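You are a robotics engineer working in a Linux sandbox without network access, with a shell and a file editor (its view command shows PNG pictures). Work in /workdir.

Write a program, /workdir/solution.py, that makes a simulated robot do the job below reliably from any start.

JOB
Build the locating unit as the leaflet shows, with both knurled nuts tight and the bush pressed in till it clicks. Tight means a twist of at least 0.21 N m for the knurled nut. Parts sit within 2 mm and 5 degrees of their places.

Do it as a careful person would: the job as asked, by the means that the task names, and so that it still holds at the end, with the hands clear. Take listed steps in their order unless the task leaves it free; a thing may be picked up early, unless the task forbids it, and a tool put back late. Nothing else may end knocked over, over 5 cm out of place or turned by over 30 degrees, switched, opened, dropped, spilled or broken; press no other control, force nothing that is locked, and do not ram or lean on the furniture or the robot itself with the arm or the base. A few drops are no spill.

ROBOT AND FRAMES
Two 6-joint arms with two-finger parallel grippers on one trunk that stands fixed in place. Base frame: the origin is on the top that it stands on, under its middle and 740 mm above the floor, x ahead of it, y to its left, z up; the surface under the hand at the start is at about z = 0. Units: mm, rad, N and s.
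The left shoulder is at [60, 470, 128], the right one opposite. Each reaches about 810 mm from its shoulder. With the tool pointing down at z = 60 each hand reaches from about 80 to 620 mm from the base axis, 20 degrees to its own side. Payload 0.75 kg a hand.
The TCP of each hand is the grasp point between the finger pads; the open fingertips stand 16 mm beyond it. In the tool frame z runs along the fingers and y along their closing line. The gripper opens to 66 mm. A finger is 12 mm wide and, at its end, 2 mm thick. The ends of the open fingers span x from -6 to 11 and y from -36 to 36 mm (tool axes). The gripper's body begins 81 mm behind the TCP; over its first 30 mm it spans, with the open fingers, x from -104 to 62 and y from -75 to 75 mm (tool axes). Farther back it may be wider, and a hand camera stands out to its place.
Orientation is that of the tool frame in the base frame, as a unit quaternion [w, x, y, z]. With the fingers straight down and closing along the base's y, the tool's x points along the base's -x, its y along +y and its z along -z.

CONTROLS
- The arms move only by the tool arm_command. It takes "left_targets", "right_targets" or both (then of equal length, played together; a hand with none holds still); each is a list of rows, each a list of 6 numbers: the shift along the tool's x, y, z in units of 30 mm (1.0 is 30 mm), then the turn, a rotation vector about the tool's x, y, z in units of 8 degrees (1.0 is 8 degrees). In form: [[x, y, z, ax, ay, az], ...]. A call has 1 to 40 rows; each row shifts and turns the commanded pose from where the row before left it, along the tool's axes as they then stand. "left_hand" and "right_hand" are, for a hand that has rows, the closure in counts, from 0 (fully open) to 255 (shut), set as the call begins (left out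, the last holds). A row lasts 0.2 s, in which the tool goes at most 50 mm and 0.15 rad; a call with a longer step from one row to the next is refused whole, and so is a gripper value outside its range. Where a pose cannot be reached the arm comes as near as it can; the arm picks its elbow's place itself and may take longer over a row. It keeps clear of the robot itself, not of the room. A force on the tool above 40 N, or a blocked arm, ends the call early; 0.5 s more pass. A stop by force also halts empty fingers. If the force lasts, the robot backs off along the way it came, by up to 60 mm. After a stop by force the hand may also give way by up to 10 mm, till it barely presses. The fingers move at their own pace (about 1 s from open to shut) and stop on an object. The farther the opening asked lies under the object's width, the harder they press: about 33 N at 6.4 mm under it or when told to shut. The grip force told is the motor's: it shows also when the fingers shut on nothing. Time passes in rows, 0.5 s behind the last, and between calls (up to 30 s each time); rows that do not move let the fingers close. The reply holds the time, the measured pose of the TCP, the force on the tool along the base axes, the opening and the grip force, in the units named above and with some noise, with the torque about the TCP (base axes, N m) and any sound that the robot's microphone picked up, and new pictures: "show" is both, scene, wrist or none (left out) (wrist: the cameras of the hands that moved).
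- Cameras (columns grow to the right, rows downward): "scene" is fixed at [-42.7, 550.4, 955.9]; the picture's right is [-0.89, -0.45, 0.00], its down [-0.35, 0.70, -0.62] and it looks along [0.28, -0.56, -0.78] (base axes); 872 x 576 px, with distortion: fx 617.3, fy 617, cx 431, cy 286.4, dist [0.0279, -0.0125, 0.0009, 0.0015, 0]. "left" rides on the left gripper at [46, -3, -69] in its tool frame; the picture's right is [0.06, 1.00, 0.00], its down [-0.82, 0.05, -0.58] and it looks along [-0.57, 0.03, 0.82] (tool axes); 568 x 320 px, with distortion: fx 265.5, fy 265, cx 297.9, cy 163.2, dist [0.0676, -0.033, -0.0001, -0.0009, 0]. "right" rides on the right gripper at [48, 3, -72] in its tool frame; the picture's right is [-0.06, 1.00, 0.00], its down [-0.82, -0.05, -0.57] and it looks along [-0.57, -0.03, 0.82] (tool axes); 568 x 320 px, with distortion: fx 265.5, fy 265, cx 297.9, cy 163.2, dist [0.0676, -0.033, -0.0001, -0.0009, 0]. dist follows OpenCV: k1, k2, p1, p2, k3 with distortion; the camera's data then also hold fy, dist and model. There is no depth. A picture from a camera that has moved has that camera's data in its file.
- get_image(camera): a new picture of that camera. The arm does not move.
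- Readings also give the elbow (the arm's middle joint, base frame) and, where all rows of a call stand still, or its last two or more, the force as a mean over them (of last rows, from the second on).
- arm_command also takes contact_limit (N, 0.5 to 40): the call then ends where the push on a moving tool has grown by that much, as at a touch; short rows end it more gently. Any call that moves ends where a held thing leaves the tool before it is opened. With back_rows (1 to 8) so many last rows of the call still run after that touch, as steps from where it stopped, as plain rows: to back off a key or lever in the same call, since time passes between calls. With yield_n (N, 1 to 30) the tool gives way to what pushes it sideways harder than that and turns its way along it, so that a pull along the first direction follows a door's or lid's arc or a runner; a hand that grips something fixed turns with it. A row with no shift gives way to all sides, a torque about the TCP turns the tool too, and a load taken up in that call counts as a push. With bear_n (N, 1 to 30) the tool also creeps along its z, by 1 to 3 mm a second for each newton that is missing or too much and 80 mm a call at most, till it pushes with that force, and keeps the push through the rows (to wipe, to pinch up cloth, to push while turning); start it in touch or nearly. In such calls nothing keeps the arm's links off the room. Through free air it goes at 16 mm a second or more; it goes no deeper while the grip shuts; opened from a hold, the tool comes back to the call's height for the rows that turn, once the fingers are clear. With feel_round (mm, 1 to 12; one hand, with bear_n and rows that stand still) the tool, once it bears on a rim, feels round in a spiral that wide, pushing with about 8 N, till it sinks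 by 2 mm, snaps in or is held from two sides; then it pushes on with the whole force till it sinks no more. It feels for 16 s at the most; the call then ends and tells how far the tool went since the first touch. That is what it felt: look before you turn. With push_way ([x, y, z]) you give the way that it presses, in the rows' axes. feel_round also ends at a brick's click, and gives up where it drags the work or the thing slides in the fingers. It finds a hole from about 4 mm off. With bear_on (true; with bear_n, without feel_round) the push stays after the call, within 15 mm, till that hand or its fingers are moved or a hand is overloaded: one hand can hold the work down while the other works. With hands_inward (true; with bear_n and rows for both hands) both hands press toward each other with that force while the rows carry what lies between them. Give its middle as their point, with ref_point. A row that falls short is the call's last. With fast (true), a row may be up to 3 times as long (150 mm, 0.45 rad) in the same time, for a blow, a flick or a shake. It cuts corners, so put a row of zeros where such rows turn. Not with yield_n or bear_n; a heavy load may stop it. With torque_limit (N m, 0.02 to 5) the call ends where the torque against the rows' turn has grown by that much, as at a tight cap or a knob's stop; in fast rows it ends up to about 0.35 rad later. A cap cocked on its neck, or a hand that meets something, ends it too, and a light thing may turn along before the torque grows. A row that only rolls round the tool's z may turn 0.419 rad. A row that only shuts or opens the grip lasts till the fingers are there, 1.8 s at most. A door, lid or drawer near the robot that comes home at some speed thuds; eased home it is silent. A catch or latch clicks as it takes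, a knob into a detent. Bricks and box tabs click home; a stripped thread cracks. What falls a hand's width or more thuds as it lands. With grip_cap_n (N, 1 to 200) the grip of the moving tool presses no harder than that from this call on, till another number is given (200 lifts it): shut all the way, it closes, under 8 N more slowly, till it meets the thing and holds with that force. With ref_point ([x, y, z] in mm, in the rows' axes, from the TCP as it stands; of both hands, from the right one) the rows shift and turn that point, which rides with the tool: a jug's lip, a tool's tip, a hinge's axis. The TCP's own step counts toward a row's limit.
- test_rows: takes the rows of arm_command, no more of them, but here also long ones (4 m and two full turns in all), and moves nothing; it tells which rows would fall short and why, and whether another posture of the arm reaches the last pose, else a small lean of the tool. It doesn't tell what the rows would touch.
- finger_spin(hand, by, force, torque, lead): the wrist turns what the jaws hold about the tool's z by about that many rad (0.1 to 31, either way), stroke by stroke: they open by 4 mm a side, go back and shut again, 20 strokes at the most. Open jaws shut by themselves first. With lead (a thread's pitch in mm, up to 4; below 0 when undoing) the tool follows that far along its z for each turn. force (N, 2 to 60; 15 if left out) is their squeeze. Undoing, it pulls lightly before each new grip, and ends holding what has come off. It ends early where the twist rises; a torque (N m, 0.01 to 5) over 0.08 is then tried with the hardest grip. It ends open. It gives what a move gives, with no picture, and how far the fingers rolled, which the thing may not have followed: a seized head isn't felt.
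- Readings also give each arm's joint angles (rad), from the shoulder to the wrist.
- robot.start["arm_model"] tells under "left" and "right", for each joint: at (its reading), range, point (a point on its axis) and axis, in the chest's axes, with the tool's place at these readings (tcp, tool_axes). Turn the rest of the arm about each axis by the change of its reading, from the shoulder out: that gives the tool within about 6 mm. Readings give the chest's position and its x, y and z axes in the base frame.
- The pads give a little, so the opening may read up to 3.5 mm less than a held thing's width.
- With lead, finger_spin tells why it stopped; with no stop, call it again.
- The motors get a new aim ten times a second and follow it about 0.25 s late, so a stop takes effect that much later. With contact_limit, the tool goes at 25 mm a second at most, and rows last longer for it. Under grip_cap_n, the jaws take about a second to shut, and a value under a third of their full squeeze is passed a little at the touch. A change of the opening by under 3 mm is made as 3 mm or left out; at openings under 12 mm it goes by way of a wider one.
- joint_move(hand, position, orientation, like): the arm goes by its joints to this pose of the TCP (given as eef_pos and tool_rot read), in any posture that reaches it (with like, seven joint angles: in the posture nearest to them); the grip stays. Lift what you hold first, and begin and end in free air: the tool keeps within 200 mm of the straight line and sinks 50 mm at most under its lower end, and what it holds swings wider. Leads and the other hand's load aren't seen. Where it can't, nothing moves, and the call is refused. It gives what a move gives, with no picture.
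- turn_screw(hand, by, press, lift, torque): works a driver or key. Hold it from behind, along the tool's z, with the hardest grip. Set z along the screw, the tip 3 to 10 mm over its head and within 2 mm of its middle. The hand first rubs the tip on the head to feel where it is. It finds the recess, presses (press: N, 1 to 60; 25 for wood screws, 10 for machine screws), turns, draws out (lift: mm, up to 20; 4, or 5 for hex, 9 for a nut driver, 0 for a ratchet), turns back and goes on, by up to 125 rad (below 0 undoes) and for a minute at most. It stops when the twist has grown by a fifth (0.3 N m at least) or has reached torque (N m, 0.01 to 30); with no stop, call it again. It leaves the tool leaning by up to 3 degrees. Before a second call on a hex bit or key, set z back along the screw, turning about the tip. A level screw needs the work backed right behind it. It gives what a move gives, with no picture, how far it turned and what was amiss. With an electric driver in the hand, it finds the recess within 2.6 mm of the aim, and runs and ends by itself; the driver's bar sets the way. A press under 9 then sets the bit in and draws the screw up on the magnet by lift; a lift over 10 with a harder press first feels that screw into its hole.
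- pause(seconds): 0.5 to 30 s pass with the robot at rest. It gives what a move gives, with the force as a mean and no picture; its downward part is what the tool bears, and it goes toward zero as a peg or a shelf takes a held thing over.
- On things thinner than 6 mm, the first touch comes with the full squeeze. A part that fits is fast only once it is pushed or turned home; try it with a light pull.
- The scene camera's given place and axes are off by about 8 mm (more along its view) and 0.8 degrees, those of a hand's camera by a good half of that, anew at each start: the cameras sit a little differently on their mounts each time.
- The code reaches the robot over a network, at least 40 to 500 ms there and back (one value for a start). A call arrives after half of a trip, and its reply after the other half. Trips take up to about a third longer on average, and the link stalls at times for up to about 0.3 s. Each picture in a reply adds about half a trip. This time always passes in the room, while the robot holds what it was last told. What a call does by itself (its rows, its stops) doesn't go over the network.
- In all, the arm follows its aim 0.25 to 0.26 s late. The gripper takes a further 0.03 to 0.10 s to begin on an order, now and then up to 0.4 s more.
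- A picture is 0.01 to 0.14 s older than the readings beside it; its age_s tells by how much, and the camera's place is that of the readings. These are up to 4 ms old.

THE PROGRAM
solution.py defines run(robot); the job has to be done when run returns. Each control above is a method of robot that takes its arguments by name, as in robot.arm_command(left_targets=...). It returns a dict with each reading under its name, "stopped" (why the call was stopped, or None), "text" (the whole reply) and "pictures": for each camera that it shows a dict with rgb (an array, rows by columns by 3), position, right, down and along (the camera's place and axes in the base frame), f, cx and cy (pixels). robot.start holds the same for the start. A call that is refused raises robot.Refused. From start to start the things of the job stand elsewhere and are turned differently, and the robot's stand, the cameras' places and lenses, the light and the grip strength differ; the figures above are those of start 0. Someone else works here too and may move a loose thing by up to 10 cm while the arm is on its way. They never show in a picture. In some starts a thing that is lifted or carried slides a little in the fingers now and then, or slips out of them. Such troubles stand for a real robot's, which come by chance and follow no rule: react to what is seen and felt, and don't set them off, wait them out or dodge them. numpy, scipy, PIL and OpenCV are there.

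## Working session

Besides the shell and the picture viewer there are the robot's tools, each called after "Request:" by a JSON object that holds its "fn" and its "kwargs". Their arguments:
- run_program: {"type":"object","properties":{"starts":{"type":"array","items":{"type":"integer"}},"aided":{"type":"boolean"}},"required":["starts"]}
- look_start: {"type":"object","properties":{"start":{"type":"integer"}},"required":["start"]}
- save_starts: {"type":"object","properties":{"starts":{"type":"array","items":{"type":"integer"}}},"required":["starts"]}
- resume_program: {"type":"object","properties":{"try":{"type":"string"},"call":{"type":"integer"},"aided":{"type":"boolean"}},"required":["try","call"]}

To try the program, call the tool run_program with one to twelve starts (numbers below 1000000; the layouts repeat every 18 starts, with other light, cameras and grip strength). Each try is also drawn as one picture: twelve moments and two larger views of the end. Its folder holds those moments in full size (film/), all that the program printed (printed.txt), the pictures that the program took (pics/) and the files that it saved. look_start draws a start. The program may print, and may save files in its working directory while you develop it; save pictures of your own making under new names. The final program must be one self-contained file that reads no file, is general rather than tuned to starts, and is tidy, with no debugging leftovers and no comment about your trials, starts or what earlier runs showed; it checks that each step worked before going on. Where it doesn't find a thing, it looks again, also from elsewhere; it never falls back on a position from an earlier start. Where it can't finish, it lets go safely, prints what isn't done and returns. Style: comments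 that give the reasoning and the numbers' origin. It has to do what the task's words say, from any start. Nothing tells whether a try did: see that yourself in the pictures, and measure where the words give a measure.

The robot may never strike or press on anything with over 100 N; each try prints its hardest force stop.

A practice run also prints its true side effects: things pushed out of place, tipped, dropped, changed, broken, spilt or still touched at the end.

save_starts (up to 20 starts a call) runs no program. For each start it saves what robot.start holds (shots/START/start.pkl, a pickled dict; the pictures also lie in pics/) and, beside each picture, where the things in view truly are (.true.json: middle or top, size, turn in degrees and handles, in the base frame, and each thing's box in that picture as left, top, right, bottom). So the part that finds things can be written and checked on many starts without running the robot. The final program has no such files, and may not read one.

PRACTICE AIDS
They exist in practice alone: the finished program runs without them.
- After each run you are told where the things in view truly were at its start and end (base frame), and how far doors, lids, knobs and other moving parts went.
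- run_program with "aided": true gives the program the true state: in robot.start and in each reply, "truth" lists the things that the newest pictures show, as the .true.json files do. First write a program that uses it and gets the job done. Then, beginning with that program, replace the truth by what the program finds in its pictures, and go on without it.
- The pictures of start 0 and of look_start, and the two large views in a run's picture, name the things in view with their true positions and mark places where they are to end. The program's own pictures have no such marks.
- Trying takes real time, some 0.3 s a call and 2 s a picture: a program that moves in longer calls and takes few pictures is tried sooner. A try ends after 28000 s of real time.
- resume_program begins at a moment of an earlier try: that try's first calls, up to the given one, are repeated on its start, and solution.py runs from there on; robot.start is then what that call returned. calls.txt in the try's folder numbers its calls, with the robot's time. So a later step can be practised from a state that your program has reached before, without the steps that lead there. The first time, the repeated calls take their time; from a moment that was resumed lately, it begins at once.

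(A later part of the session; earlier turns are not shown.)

View /workdir/tmp/m0.png

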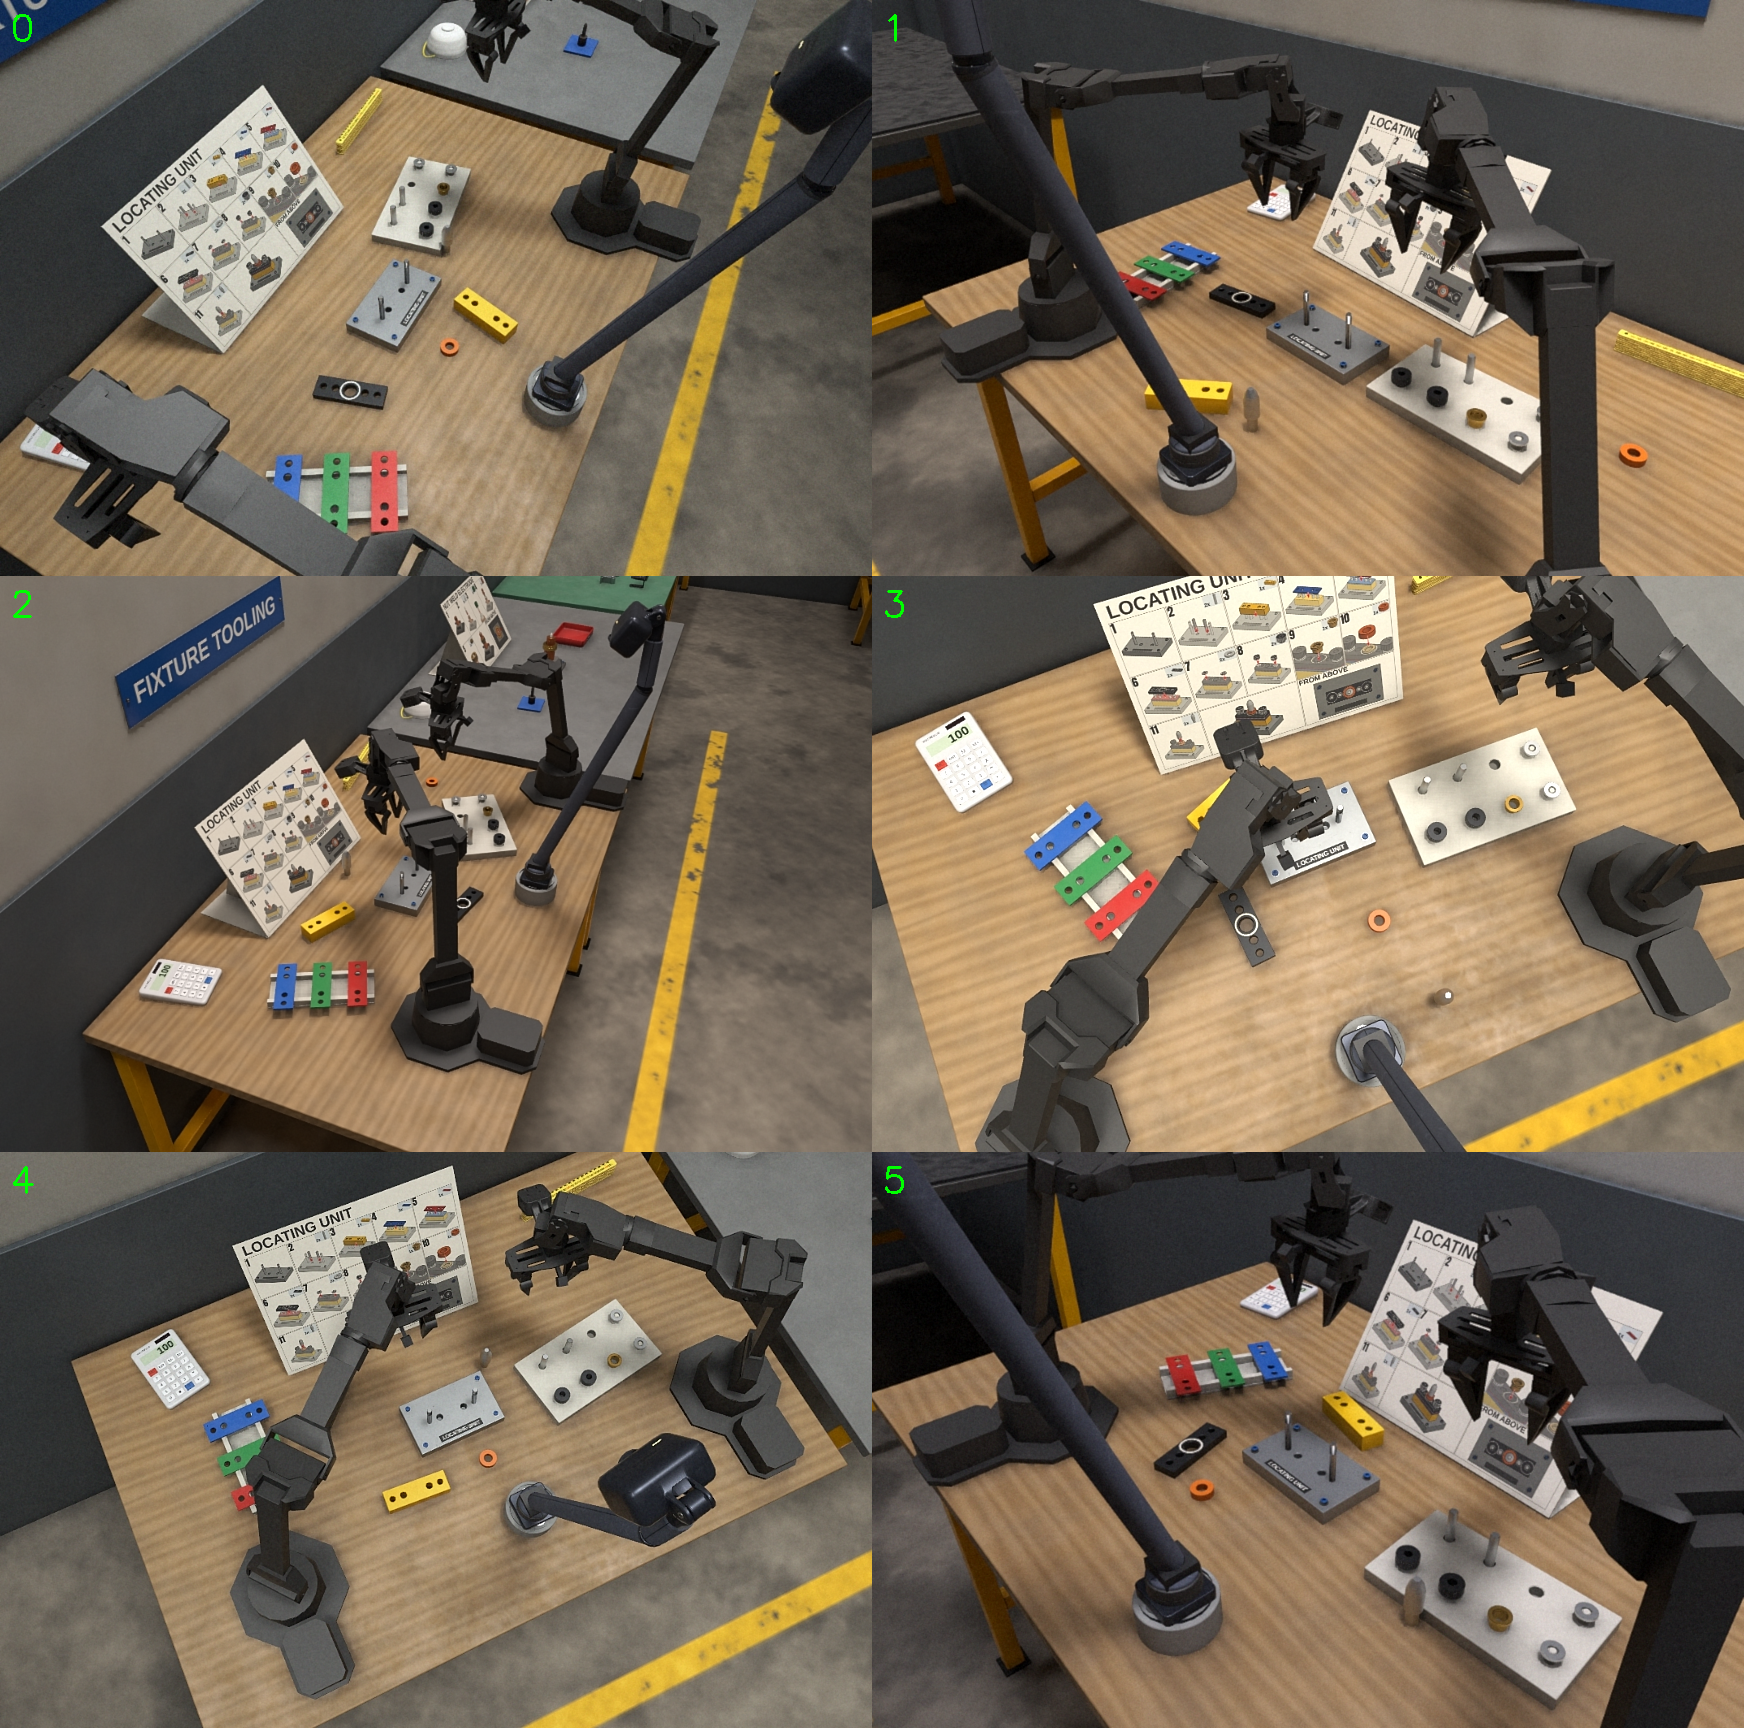

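View /workdir/tmp/m1.png

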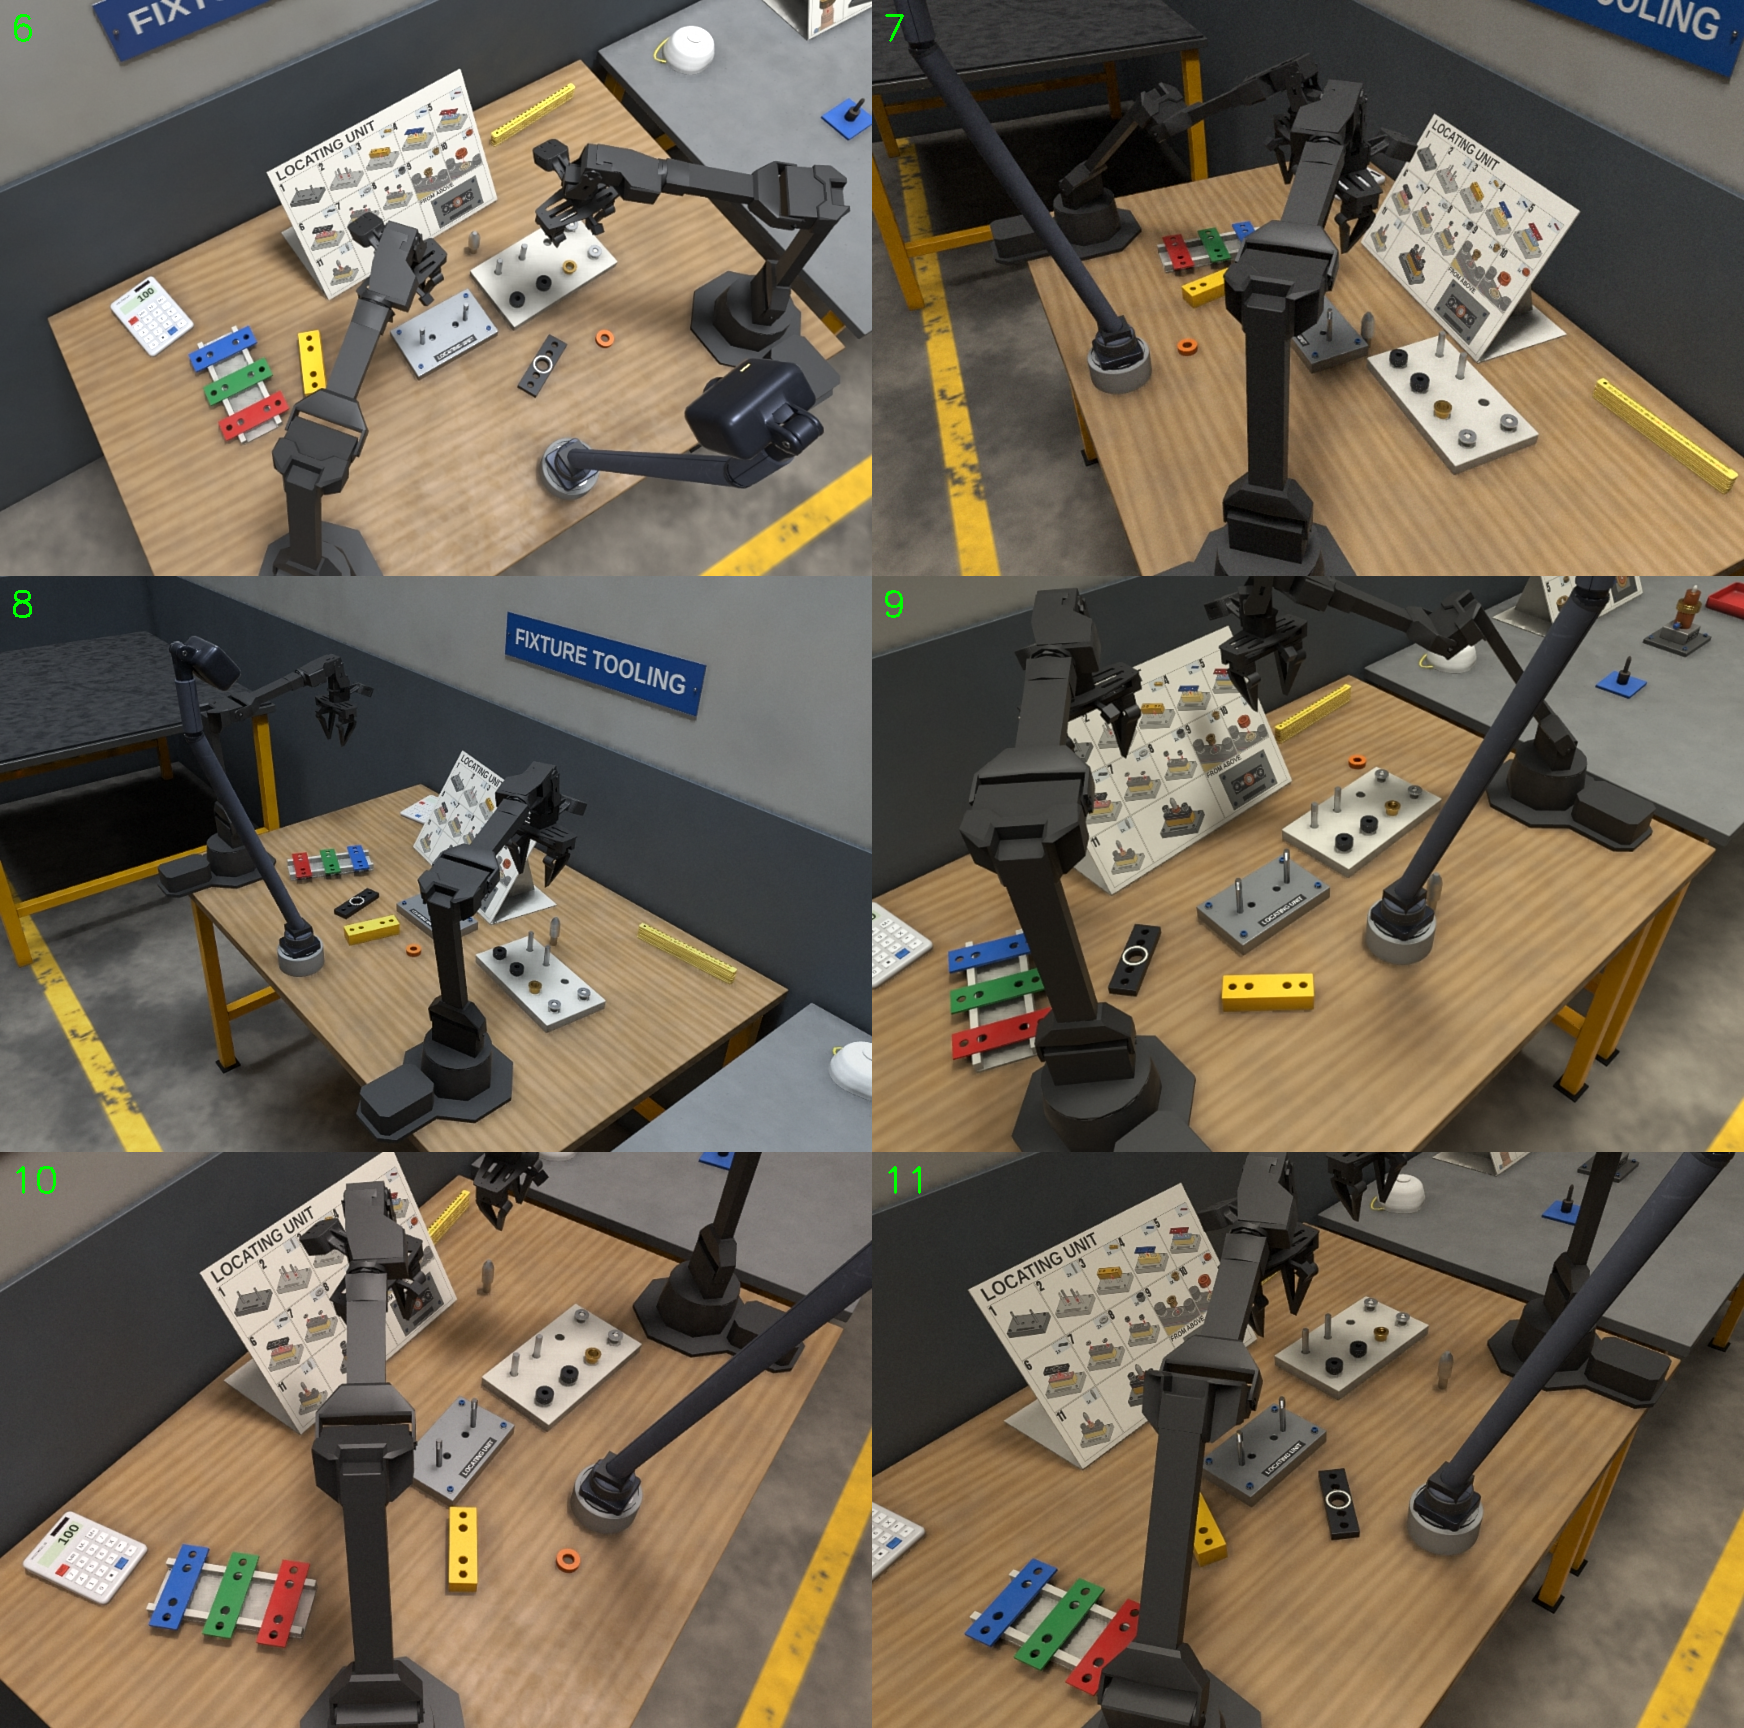

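View /workdir/tmp/m2.png

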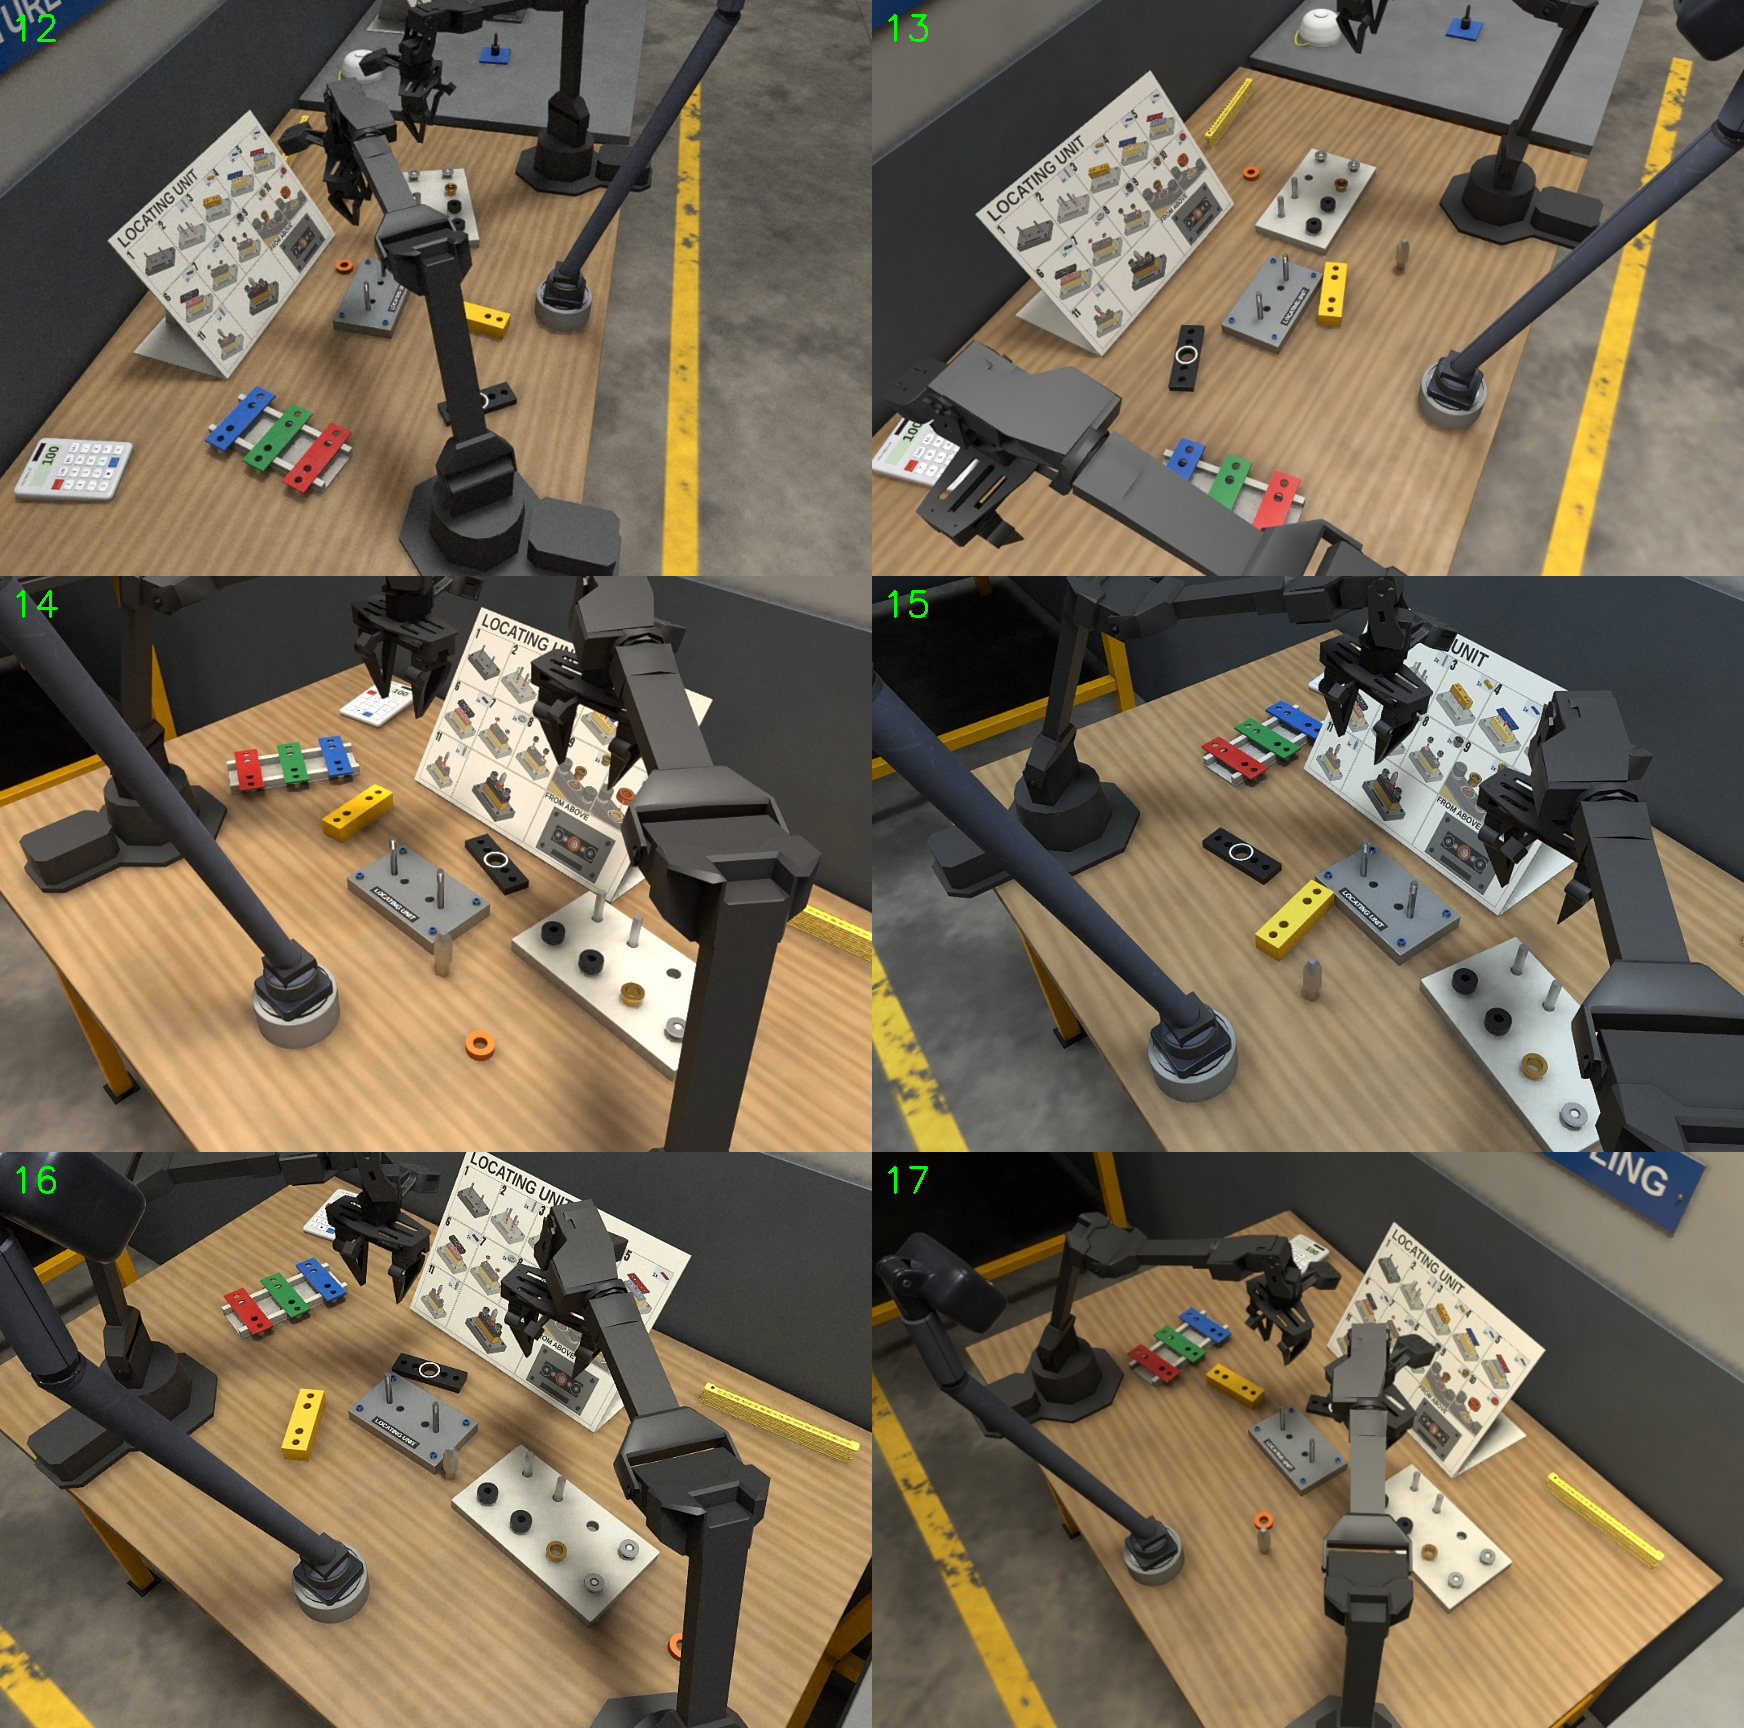

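```bash
cd /workdir; cat > solution.py <<'EOF'
import numpy as np, pickle, os, sys, time
from scipy.spatial.transform import Rotation as Rot
np.set_printoptions(precision=2, suppress=True, linewidth=200)
DOWN=np.diag([-1.,1,-1])
def qR(q): return Rot.from_quat([q[1],q[2],q[3],q[0]]).as_matrix()
def Rz(a): return Rot.from_euler('z',a,degrees=True).as_matrix()
def Ry(a): return Rot.from_euler('y',a,degrees=True).as_matrix()
def rows(p0,R0,p1,R1,step=40,astep=0.13):
    rv=Rot.from_matrix(R0.T@R1).as_rotvec()
    n=int(max(1,np.ceil(np.linalg.norm(p1-p0)/step),np.ceil(np.linalg.norm(rv)/astep)))
    out=[]
    for i in range(n):
        R=R0@Rot.from_rotvec(rv*i/n).as_matrix()
        out.append(list(R.T@(p1-p0)/n/30)+list(np.degrees(rv/n)/8))
    return out
def run(robot):
    print(os.getcwd(), os.listdir('.'), sys.version, os.path.exists('/workdir/shots'))
    print([a for a in dir(robot) if not a.startswith('_')])
    s=robot.start
    cmd={h:(np.array(s[h+'_eef_pos']),qR(s[h+'_tool_rot'])) for h in('left','right')}
    log=[]
    def go(h,p,R,show='none',**k):
        p=np.array(p,float)
        r=robot.arm_command(**{h+'_targets':rows(*cmd[h],p,R)},show=show,**k)
        cmd[h]=(p,R)
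        print(r['time_s'],h,p,'err',np.array(r[h+'_eef_pos'])-p,np.degrees(Rot.from_matrix(qR(r[h+'_tool_rot'])@R.T).as_rotvec()),r[h+'_contact_force'],r['stopped'])
        log.append(r)
        return r
    def pic(h):
        r=robot.pause(seconds=0.5)
        print('   after pause',np.array(r[h+'_eef_pos'])-cmd[h][0])
        r=robot.get_image(camera=h); log.append(r); return r
    r=go('left',[300,250,322],DOWN); print(r['text']); print(r.keys())
    for y in (150,30,-80):
        for z,x in((215,450),(120,420)):
            go('left',[x,y,z],Ry(-28)@DOWN); r=pic('left')
    print(r['text'])
    go('left',[300,0,200],DOWN); pic('left')
    go('left',[300,0,130],DOWN); pic('left')
    go('left',[300,0,130],Ry(30)@DOWN); pic('left')
    go('left',[300,0,130],Ry(30)@DOWN,left_hand=255); robot.pause(seconds=1); pic('left')
    for i in range(3):
        go('left',[300,0,130],Ry(30)@DOWN)
    pickle.dump(log,open('log.pkl','wb'))
EOF
```

```text
(no output)
```

Request:
{"fn": "run_program", "kwargs": {"starts": [0], "aided": true}}

```text
start 0: the program ran to its end; ended at 38 s after 35 calls; force stops 1, the hardest at 40 N; side effects: none; picture: runs/003_start0/film.png
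truly, at the start (base frame, mm): riser block middle [175.0, -102.0, 15.0], turned 165.0 degrees; blue shim middle [307.0, 351.0, 23.0], turned -60.0 degrees; red shim middle [177.0, 276.0, 22.0], turned -60.0 degrees; pin retainer middle [317.0, 150.0, 7.0], turned -163.0 degrees; dowel middle [442.0, -228.0, 38.0], turned 101.0 degrees; thick washer middle [477.0, -410.0, 36.0], turned 101.0 degrees; dowel middle [454.0, -287.0, 38.0], turned 101.0 degrees; thick washer middle [403.0, -424.0, 36.0], turned 101.0 degrees; rest ring middle [205.0, -12.0, 6.0], turned 122.0 degrees; bullet nose pin middle [317.0, -227.0, 37.0], turned 113.0 degrees; knurled nut middle [367.0, -232.0, 32.0], turned 101.0 degrees; knurled nut middle [379.0, -296.0, 32.0], turned 101.0 degrees; pin bush middle [391.0, -360.0, 31.0], turned 101.0 degrees; parts board middle [419.0, -319.0, 19.0], turned -79.0 degrees; green shim middle [242.0, 313.0, 22.0], turned -60.0 degrees; shim rest middle [242.0, 313.0, 10.0], turned -60.0 degrees
truly, at the end (base frame, mm): riser block middle [175.0, -102.0, 15.0], turned 165.0 degrees; blue shim middle [307.0, 351.0, 23.0], turned -60.0 degrees; red shim middle [177.0, 276.0, 22.0], turned -60.0 degrees; pin retainer middle [317.0, 150.0, 7.0], turned -163.0 degrees; dowel middle [442.0, -228.0, 38.0], turned 101.0 degrees; thick washer middle [477.0, -410.0, 36.0], turned 101.0 degrees; dowel middle [454.0, -287.0, 38.0], turned 101.0 degrees; thick washer middle [403.0, -424.0, 36.0], turned 101.0 degrees; rest ring middle [205.0, -12.0, 6.0], turned 122.0 degrees; bullet nose pin middle [317.0, -227.0, 37.0], turned 113.0 degrees; knurled nut middle [367.0, -232.0, 32.0], turned 101.0 degrees; knurled nut middle [379.0, -296.0, 32.0],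 turned 101.0 degrees; pin bush middle [391.0, -360.0, 31.0], turned 101.0 degrees; leaflet middle [664.0, -21.0, 133.0], turned -89.0 degrees; green shim middle [242.0, 313.0, 22.0], turned -60.0 degrees; shim rest middle [242.0, 313.0, 10.0], turned -60.0 degrees
0.12, 0.15, 0.0]
right_width: 66.1
right_finger_force: 0.1
right_joint angles: [0.223, -0.246, 0.0, 1.501, 0.003, 1.894, 0.223]
right_elbow: [45.0, -473.1, 433.9]
left joints allow a turn about the tool's z of: [3.665, -2.269]
chest position: [0.0, -0.1, 128.0]
chest axes: [[1.0, 0.0, 0.0], [0.0, 1.0, 0.0], [0.0, 0.0, 1.0]]
dict_keys(['stopped', 'text', 'time_s', 'left_eef_pos', 'left_tool_rot', 'left_contact_force', 'left_wrist_torque', 'left_width', 'left_finger_force', 'left_joint angles', 'left_elbow', 'right_eef_pos', 'right_tool_rot', 'right_contact_force', 'right_wrist_torque', 'right_width', 'right_finger_force', 'right_joint angles', 'right_elbow', "left joints allow a turn about the tool's z of", 'chest position', 'chest axes', 'truth', 'pictures'])
3.9 left [450. 150. 215.] err [-1.6  3.4 -0.1] [0.81 0.34 0.08] [-4.5, 4.9, -1.4] None
   after pause [-0.9  2.3  0. ]
6.8 left [420. 150. 120.] err [2.  2.  1.7] [ 0.44 -0.02  0.11] [1.9, -2.9, 3.8] None
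   after pause [1.4 2.6 0. ]
9.9 left [450.  30. 215.] err [ 0.8  3.6 -4.7] [ 0.81 -0.24  0.08] [-10.8, 17.6, -7.4] None
   after pause [ 1.   2.8 -4.5]
12.8 left [420.  30. 120.] err [  2.2   1.2 -23. ] [2.47 1.04 0.03] [11.4, -18.0, -0.7] None
   after pause [  1.9   1.6 -23.1]
15.6 left [450. -80. 215.] err [-14.7  58.9 -56.8] [ 0.83 -0.24 -0.03] [-7.6, 12.6, -2.7] None
   after pause [-14.7  58.6 -56.6]
18.5 left [420. -80. 120.] err [-15.   64.4 -78. ] [2.7  0.93 0.08] [11.1, -22.6, -3.2] None
   after pause [-15.1  64.6 -77.5]
taken
21.8 left [300.   0. 200.] err [  35.2   24.4 -108.1] [  1.38 -11.25   0.57] [-0.3, 0.5, -1.1] stopped in row 5 (left hand): the force on the tool passed its limit at 40 N (the readings are from after the stop); the commanded pose is now the measured one
   after pause [  35.2   24.3 -108.1]
24.5 left [300.   0. 130.] err [ 47.3  22.1 -86.8] [  0.46 -11.71  -0.11] [-2.3, 0.0, 18.4] None
   after pause [ 47.3  22.2 -86.8]
27.8 left [300.   0. 130.] err [ 54.7  24.  -90.1] [  0.13 -13.09   1.39] [-7.9, 12.6, 6.2] None
   after pause [ 54.8  24.  -90.3]
31.2 left [300.   0. 130.] err [ 54.   16.  -90.7] [ -1.27 -12.86   2.36] [6.4, -13.1, 3.6] None
   after pause [ 54.   16.  -90.7]
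35.4 left [300.   0. 130.] err [ 54.   16.  -90.7] [ -1.27 -12.73   2.36] [6.3, -12.4, 4.9] None
36.4 left [300.   0. 130.] err [ 54.   16.  -90.7] [ -1.16 -12.73   2.33] [6.8, -13.0, 4.2] None
37.4 left [300.   0. 130.] err [ 54.   16.  -90.7] [ -1.16 -12.73   2.33] [7.0, -13.6, 4.7] None
```

```bash
cd /workdir/runs/003_start0; ls . pics; head -30 printed.txt | cut -c1-400; cat calls.txt | cut -c1-200 | head -20; python3 -c "
import cv2,glob,numpy as np
fs=sorted(glob.glob('pics/*left.png'))[1:]
print(fs)
ims=[cv2.imread(f) for f in fs]
while len(ims)%3: ims.append(ims[0]*0)
cv2.imwrite('/workdir/tmp/a.png',np.vstack([np.hstack(ims[i:i+3]) for i in range(0,len(ims),3)]))
"
```

```text
.:
calls.txt
film
film.png
log.pkl
pics
printed.txt
solution.py

pics:
000_left.json
000_left.png
000_right.json
000_right.png
000_scene.json
000_scene.png
005_left.json
005_left.png
008_left.json
008_left.png
012_left.json
012_left.png
015_left.json
015_left.png
019_left.json
019_left.png
022_left.json
022_left.png
026_left.json
026_left.png
029_left.json
029_left.png
033_left.json
033_left.png
038_left.json
038_left.png
/workdir/runs/003_start0 ['.link', 'solution.py', 'printed.txt', 'pics'] 3.13.15 (main, Aug  5 2026, 12:25:43) [GCC 15.3.0] True
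['Refused', 'start']
1.9 left [300. 250. 322.] err [-1.3  2.6 -0.4] [ 0.23 -0.11  0.  ] [-7.2, 6.5, -10.0] None
time_s: 1.9
left_eef_pos: [298.7, 252.6, 321.6]
left_tool_rot: [0.001, 0.0, 1.0, 0.002]
left_contact_force: [-7.2, 6.5, -10.0]
left_wrist_torque: [-0.26, -0.13, -0.07]
left_width: 66.1
left_finger_force: 0.0
left_joint angles: [0.742, -0.075, 0.0, 1.342, -0.003, 1.876, 0.74]
left_elbow: [87.1, 445.0, 432.1]
right_eef_pos: [321.7, -409.8, 326.9]
right_tool_rot: [-0.004, 0.0, 1.0, 0.001]
right_contact_force: [1.3, 1.4, 1.6]
right_wrist_torque: [-0.12, 0.15, 0.0]
right_width: 66.1
right_finger_force: 0.1
right_joint angles: [0.223, -0.246, 0.0, 1.501, 0.003, 1.894, 0.223]
right_elbow: [45.0, -473.1, 433.9]
left joints allow a turn about the tool's z of: [3.665, -2.269]
chest position: [0.0, -0.1, 128.0]
chest axes: [[1.0, 0.0, 0.0], [0.0, 1.0, 0.0], [0.0, 0.0, 1.0]]
dict_keys(['stopped', 'text', 'time_s', 'left_eef_pos', 'left_tool_rot', 'left_contact_force', 'left_wrist_torque', 'left_width', 'left_finger_force', 'left_joint angles', 'left_elbow', 'right_eef_pos', 'right_tool_rot', 'right_contact_force', 'right_wrist_torque', 'right_width', 'right_finger_force', 'right_joint angles', 'right_elbow', "left joints allow a turn about the tool's z of", 'chest pos
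3.9 left [450. 150. 215.] err [-1.6  3.4 -0.1] [0.81 0.34 0.08] [-4.5, 4.9, -1.4] None
   after pause [-0.9  2.3  0. ]
6.8 left [420. 150. 120.] err [2.  2.  1.7] [ 0.44 -0.02  0.11] [1.9, -2.9, 3.8] None
   after pause [1.4 2.6 0. ]
9.9 left [450.  30. 215.] err [ 0.8  3.6 -4.7] [ 0.81 -0.24  0.08] [-10.8, 17.6, -7.4] None
   after pause [ 1.   2.8 -4.5]
1 1.9 s arm_command
2 3.9 s arm_command
3 5.1 s pause
4 5.3 s get_image
5 6.8 s arm_command
6 8.0 s pause
7 8.2 s get_image
8 9.9 s arm_command
9 11.1 s pause
10 11.4 s get_image
11 12.8 s arm_command
12 14.1 s pause
13 14.3 s get_image
14 15.6 s arm_command
15 16.8 s pause
16 17.1 s get_image
17 18.5 s arm_command
18 19.8 s pause
19 20.0 s get_image
20 21.8 s arm_command
['pics/005_left.png', 'pics/008_left.png', 'pics/012_left.png', 'pics/015_left.png', 'pics/019_left.png', 'pics/022_left.png', 'pics/026_left.png', 'pics/029_left.png', 'pics/033_left.png', 'pics/038_left.png']
```

View /workdir/tmp/a.png

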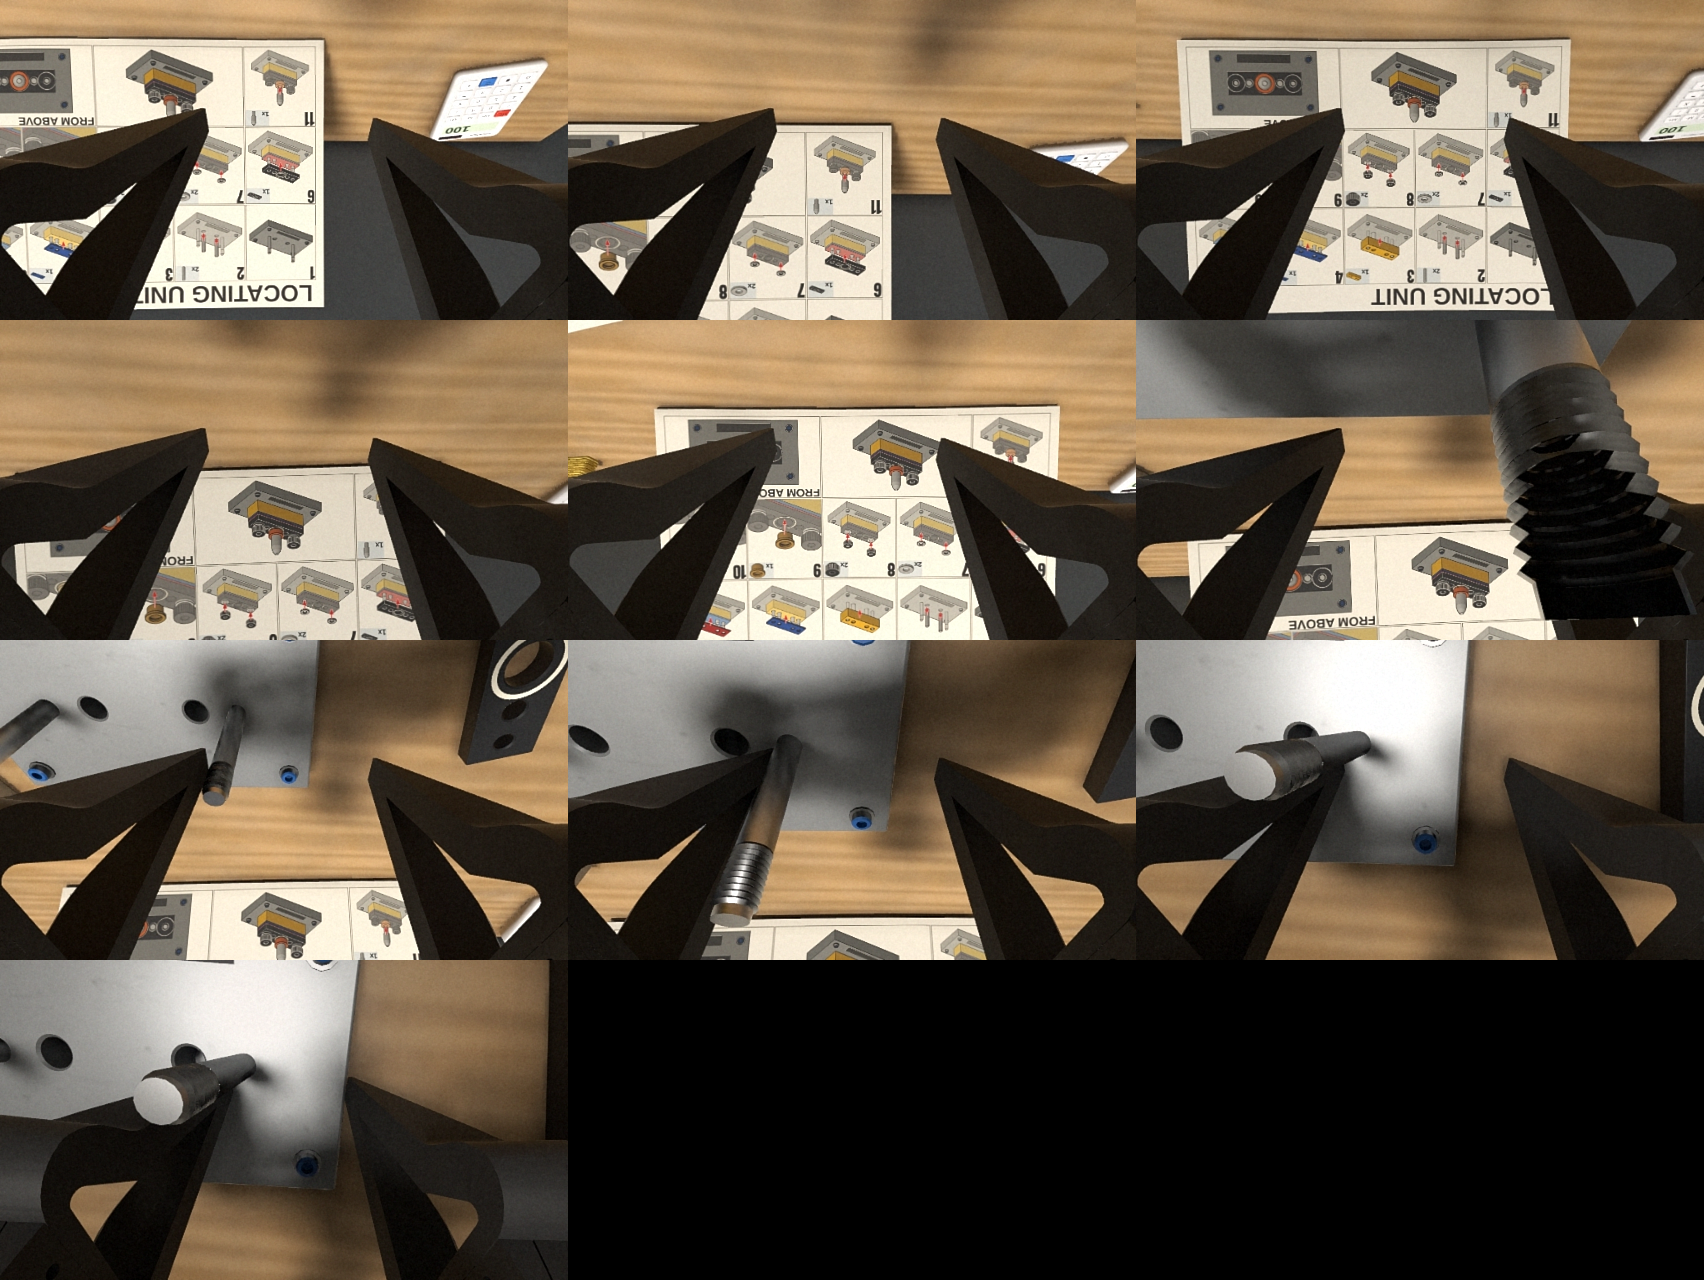

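```bash
mkdir -p /workdir/dev; cd /workdir; cat > dev/kin.py <<'EOF'
import numpy as np, cv2, pickle, json
from scipy.spatial.transform import Rotation as Rot
np.set_printoptions(precision=2, suppress=True, linewidth=200)
DOWN=np.diag([-1.,1,-1])
def qR(q): return Rot.from_quat([q[1],q[2],q[3],q[0]]).as_matrix()
def rx(a): c,s=np.cos(a),np.sin(a); return np.array([[1,0,0],[0,c,-s],[0,s,c]])
def ry(a): c,s=np.cos(a),np.sin(a); return np.array([[c,0,s],[0,1,0],[-s,0,c]])
def rz(a): c,s=np.cos(a),np.sin(a); return np.array([[c,-s,0],[s,c,0],[0,0,1]])
rad=np.radians
def T(R,p):
    M=np.eye(4); M[:3,:3]=R; M[:3,3]=p; return M
def inv(M): return T(M[:3,:3].T,-M[:3,:3].T@M[:3,3])
def rv(R): return Rot.from_matrix(R[:3,:3]).as_rotvec()
def ex(v): return Rot.from_rotvec(v).as_matrix()
SH={'left':np.array([60,470,128.]),'right':np.array([60,-470,128.])}
L1=np.hypot(300,60); A1=np.arctan2(60,300); L2=300.; L3=199.7
def fk(h,q):
    R0=rz(q[0]); e=SH[h]+R0@ry(q[1]+A1)@[0,0,L1]; R=R0@ry(q[1]+q[2]); w=e+R@[0,0,L2]
    R=R@rz(q[3])@ry(q[4])@rz(q[5])
    return T(R,w+R[:,2]*L3)
def ik(h,M):
    w=M[:3,3]-M[:3,2]*L3-SH[h]; d=np.linalg.norm(w)
    if d>L1+L2-1: return None
    q0=np.arctan2(w[1],w[0]); el=np.arccos((d*d-L1*L1-L2*L2)/(2*L1*L2))
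    up=np.arctan2(np.hypot(w[0],w[1]),w[2])-np.arctan2(L2*np.sin(el),L1+L2*np.cos(el))
    q1=up-A1; q2=el+A1
    W=(rz(q0)@ry(q1+q2)).T@M[:3,:3]
    return np.array([q0,q1,q2,np.arctan2(W[1,2],W[0,2]),np.arccos(np.clip(W[2,2],-1,1)),np.arctan2(W[2,1],-W[2,0])])
def joints(r,h):
    q=np.array(r[h+'_joint angles'])[[0,1,3,4,5,6]]
    return q*([-1,1,1,-1,1,-1] if h=='left' else 1)
def pose(r,h): return T(qR(r[h+'_tool_rot']),r[h+'_eef_pos'])
def camT(p):
    R=np.array([p['right'],p['down'],p['along']]).T
    u,_,v=np.linalg.svd(R); return T(u@v,p['position'])
def Kmat(p): return np.array([[p['f'],0,p['cx']],[0,p['fy'],p['cy']],[0,0,1]])
def proj(p,C,X):
    X=(np.atleast_2d(X)-C[:3,3])@C[:3,:3]; x,y=X[:,0]/X[:,2],X[:,1]/X[:,2]; k1,k2,p1,p2,k3=p['dist']; r2=x*x+y*y
    g=1+k1*r2+k2*r2*r2
    return np.c_[p['f']*(x*g+2*p1*x*y+p2*(r2+2*x*x))+p['cx'],p['fy']*(y*g+p1*(r2+2*y*y)+2*p2*x*y)+p['cy']]
def back(p,C,uv,z):
    n=cv2.undistortPoints(np.array(uv,float).reshape(-1,1,2),Kmat(p),np.array(p['dist'],float)).reshape(-1,2)
    d=np.c_[n,np.ones(len(n))]@C[:3,:3].T
    return C[:3,3]+d*((z-C[2,3])/d[:,2])[:,None]
def rows(M0,M1,step=40,astep=0.13):
    r=rv(inv(M0)@M1); dp=M1[:3,3]-M0[:3,3]
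    n=int(max(1,np.ceil(np.linalg.norm(dp)/step),np.ceil(np.linalg.norm(r)/astep)))
    return [list((M0[:3,:3]@ex(r*i/n)).T@dp/n/30)+list(np.degrees(r/n)/8) for i in range(n)]
def jrows(h,M0,M1):
    q0,q1=ik(h,M0),ik(h,M1)
    n=1
    while True:
        P=[fk(h,q0+(q1-q0)*i/n) for i in range(n+1)]
        D=[inv(a)@b for a,b in zip(P,P[1:])]
        if all(np.linalg.norm(d[:3,3])<45 and np.linalg.norm(rv(d))<0.145 for d in D): break
        n+=1
    return [list(d[:3,3]/30)+list(np.degrees(rv(d))/8) for d in D]
def ok(h,M):
    q=ik(h,M)
    return q is not None and q[2]>0.45 and q[1]<1.15 and -1.7<q[1] and q[2]<3 and 0.15<q[4]<2.12 and abs(q[5])<2.98 and abs(q[3])<2.9
def montage(ims,n,path,scale=1):
    ims=[cv2.resize(i,None,fx=scale,fy=scale,interpolation=cv2.INTER_CUBIC if scale>1 else cv2.INTER_AREA) if scale!=1 else i for i in ims]
    while len(ims)%n: ims.append(ims[0]*0)
    cv2.imwrite(path,np.vstack([np.hstack(ims[i:i+n]) for i in range(0,len(ims),n)])[:,:,::-1])
EOF
cat > tmp/t.py <<'EOF'
import sys; sys.path.insert(0,'/workdir/dev')
from kin import *
L=pickle.load(open('/workdir/runs/003_start0/log.pkl','rb'))
for r in L[:16]:
    print(fk('left',joints(r,'left'))[:3,3]-r['left_eef_pos'], np.degrees(ik('left',pose(r,'left'))-joints(r,'left')), r['text'][:0])
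print(L[9]['text'][-700:])
for i in range(18):
    d=pickle.load(open(f'/workdir/shots/{i}/start.pkl','rb'))
    p=d['pictures']['scene']; im=p['rgb'].astype(float)
    m=((im[...,2]-im[...,0]>25)&(im[...,2]>60)).astype(np.uint8)
    n,l,st,c=cv2.connectedComponentsWithStats(m)
    X=back(p,camT(p),c[1:],22)
    X=X[(st[1:,4]<80)&(abs(X[:,1])<220)&(X[:,0]<450)&(X[:,0]>100)]
    print(i,X[:,:2].round().astype(int).tolist())
    for h in('left','right'):
        p=d['pictures'][h]; C=inv(pose(d,h))@camT(p); print('      ',h,C[:3,3],np.degrees(rv(C)),p['f'],p['cx'],p['cy'],p['rgb'].shape) if i<5 else 0
EOF
python3 tmp/t.py
```

```text
[ 0.02 -0.68  0.1 ] [ 0.03 -0.11  0.14  0.09 -0.04 -0.  ] 
[ 0.13 -0.67 -0.55] [ 0.02 -0.18  0.19  0.07 -0.11 -0.17] Traceback (most recent call last):
  File "/workdir/tmp/t.py", line 5, in <module>
    print(fk('left',joints(r,'left'))[:3,3]-r['left_eef_pos'], np.degrees(ik('left',pose(r,'left'))-joints(r,'left')), r['text'][:0])
                    ~~~~~~^^^^^^^^^^
  File "/workdir/dev/kin.py", line 30, in joints
    q=np.array(r[h+'_joint angles'])[[0,1,3,4,5,6]]
               ~^^^^^^^^^^^^^^^^^^^
KeyError: 'left_joint angles'
```

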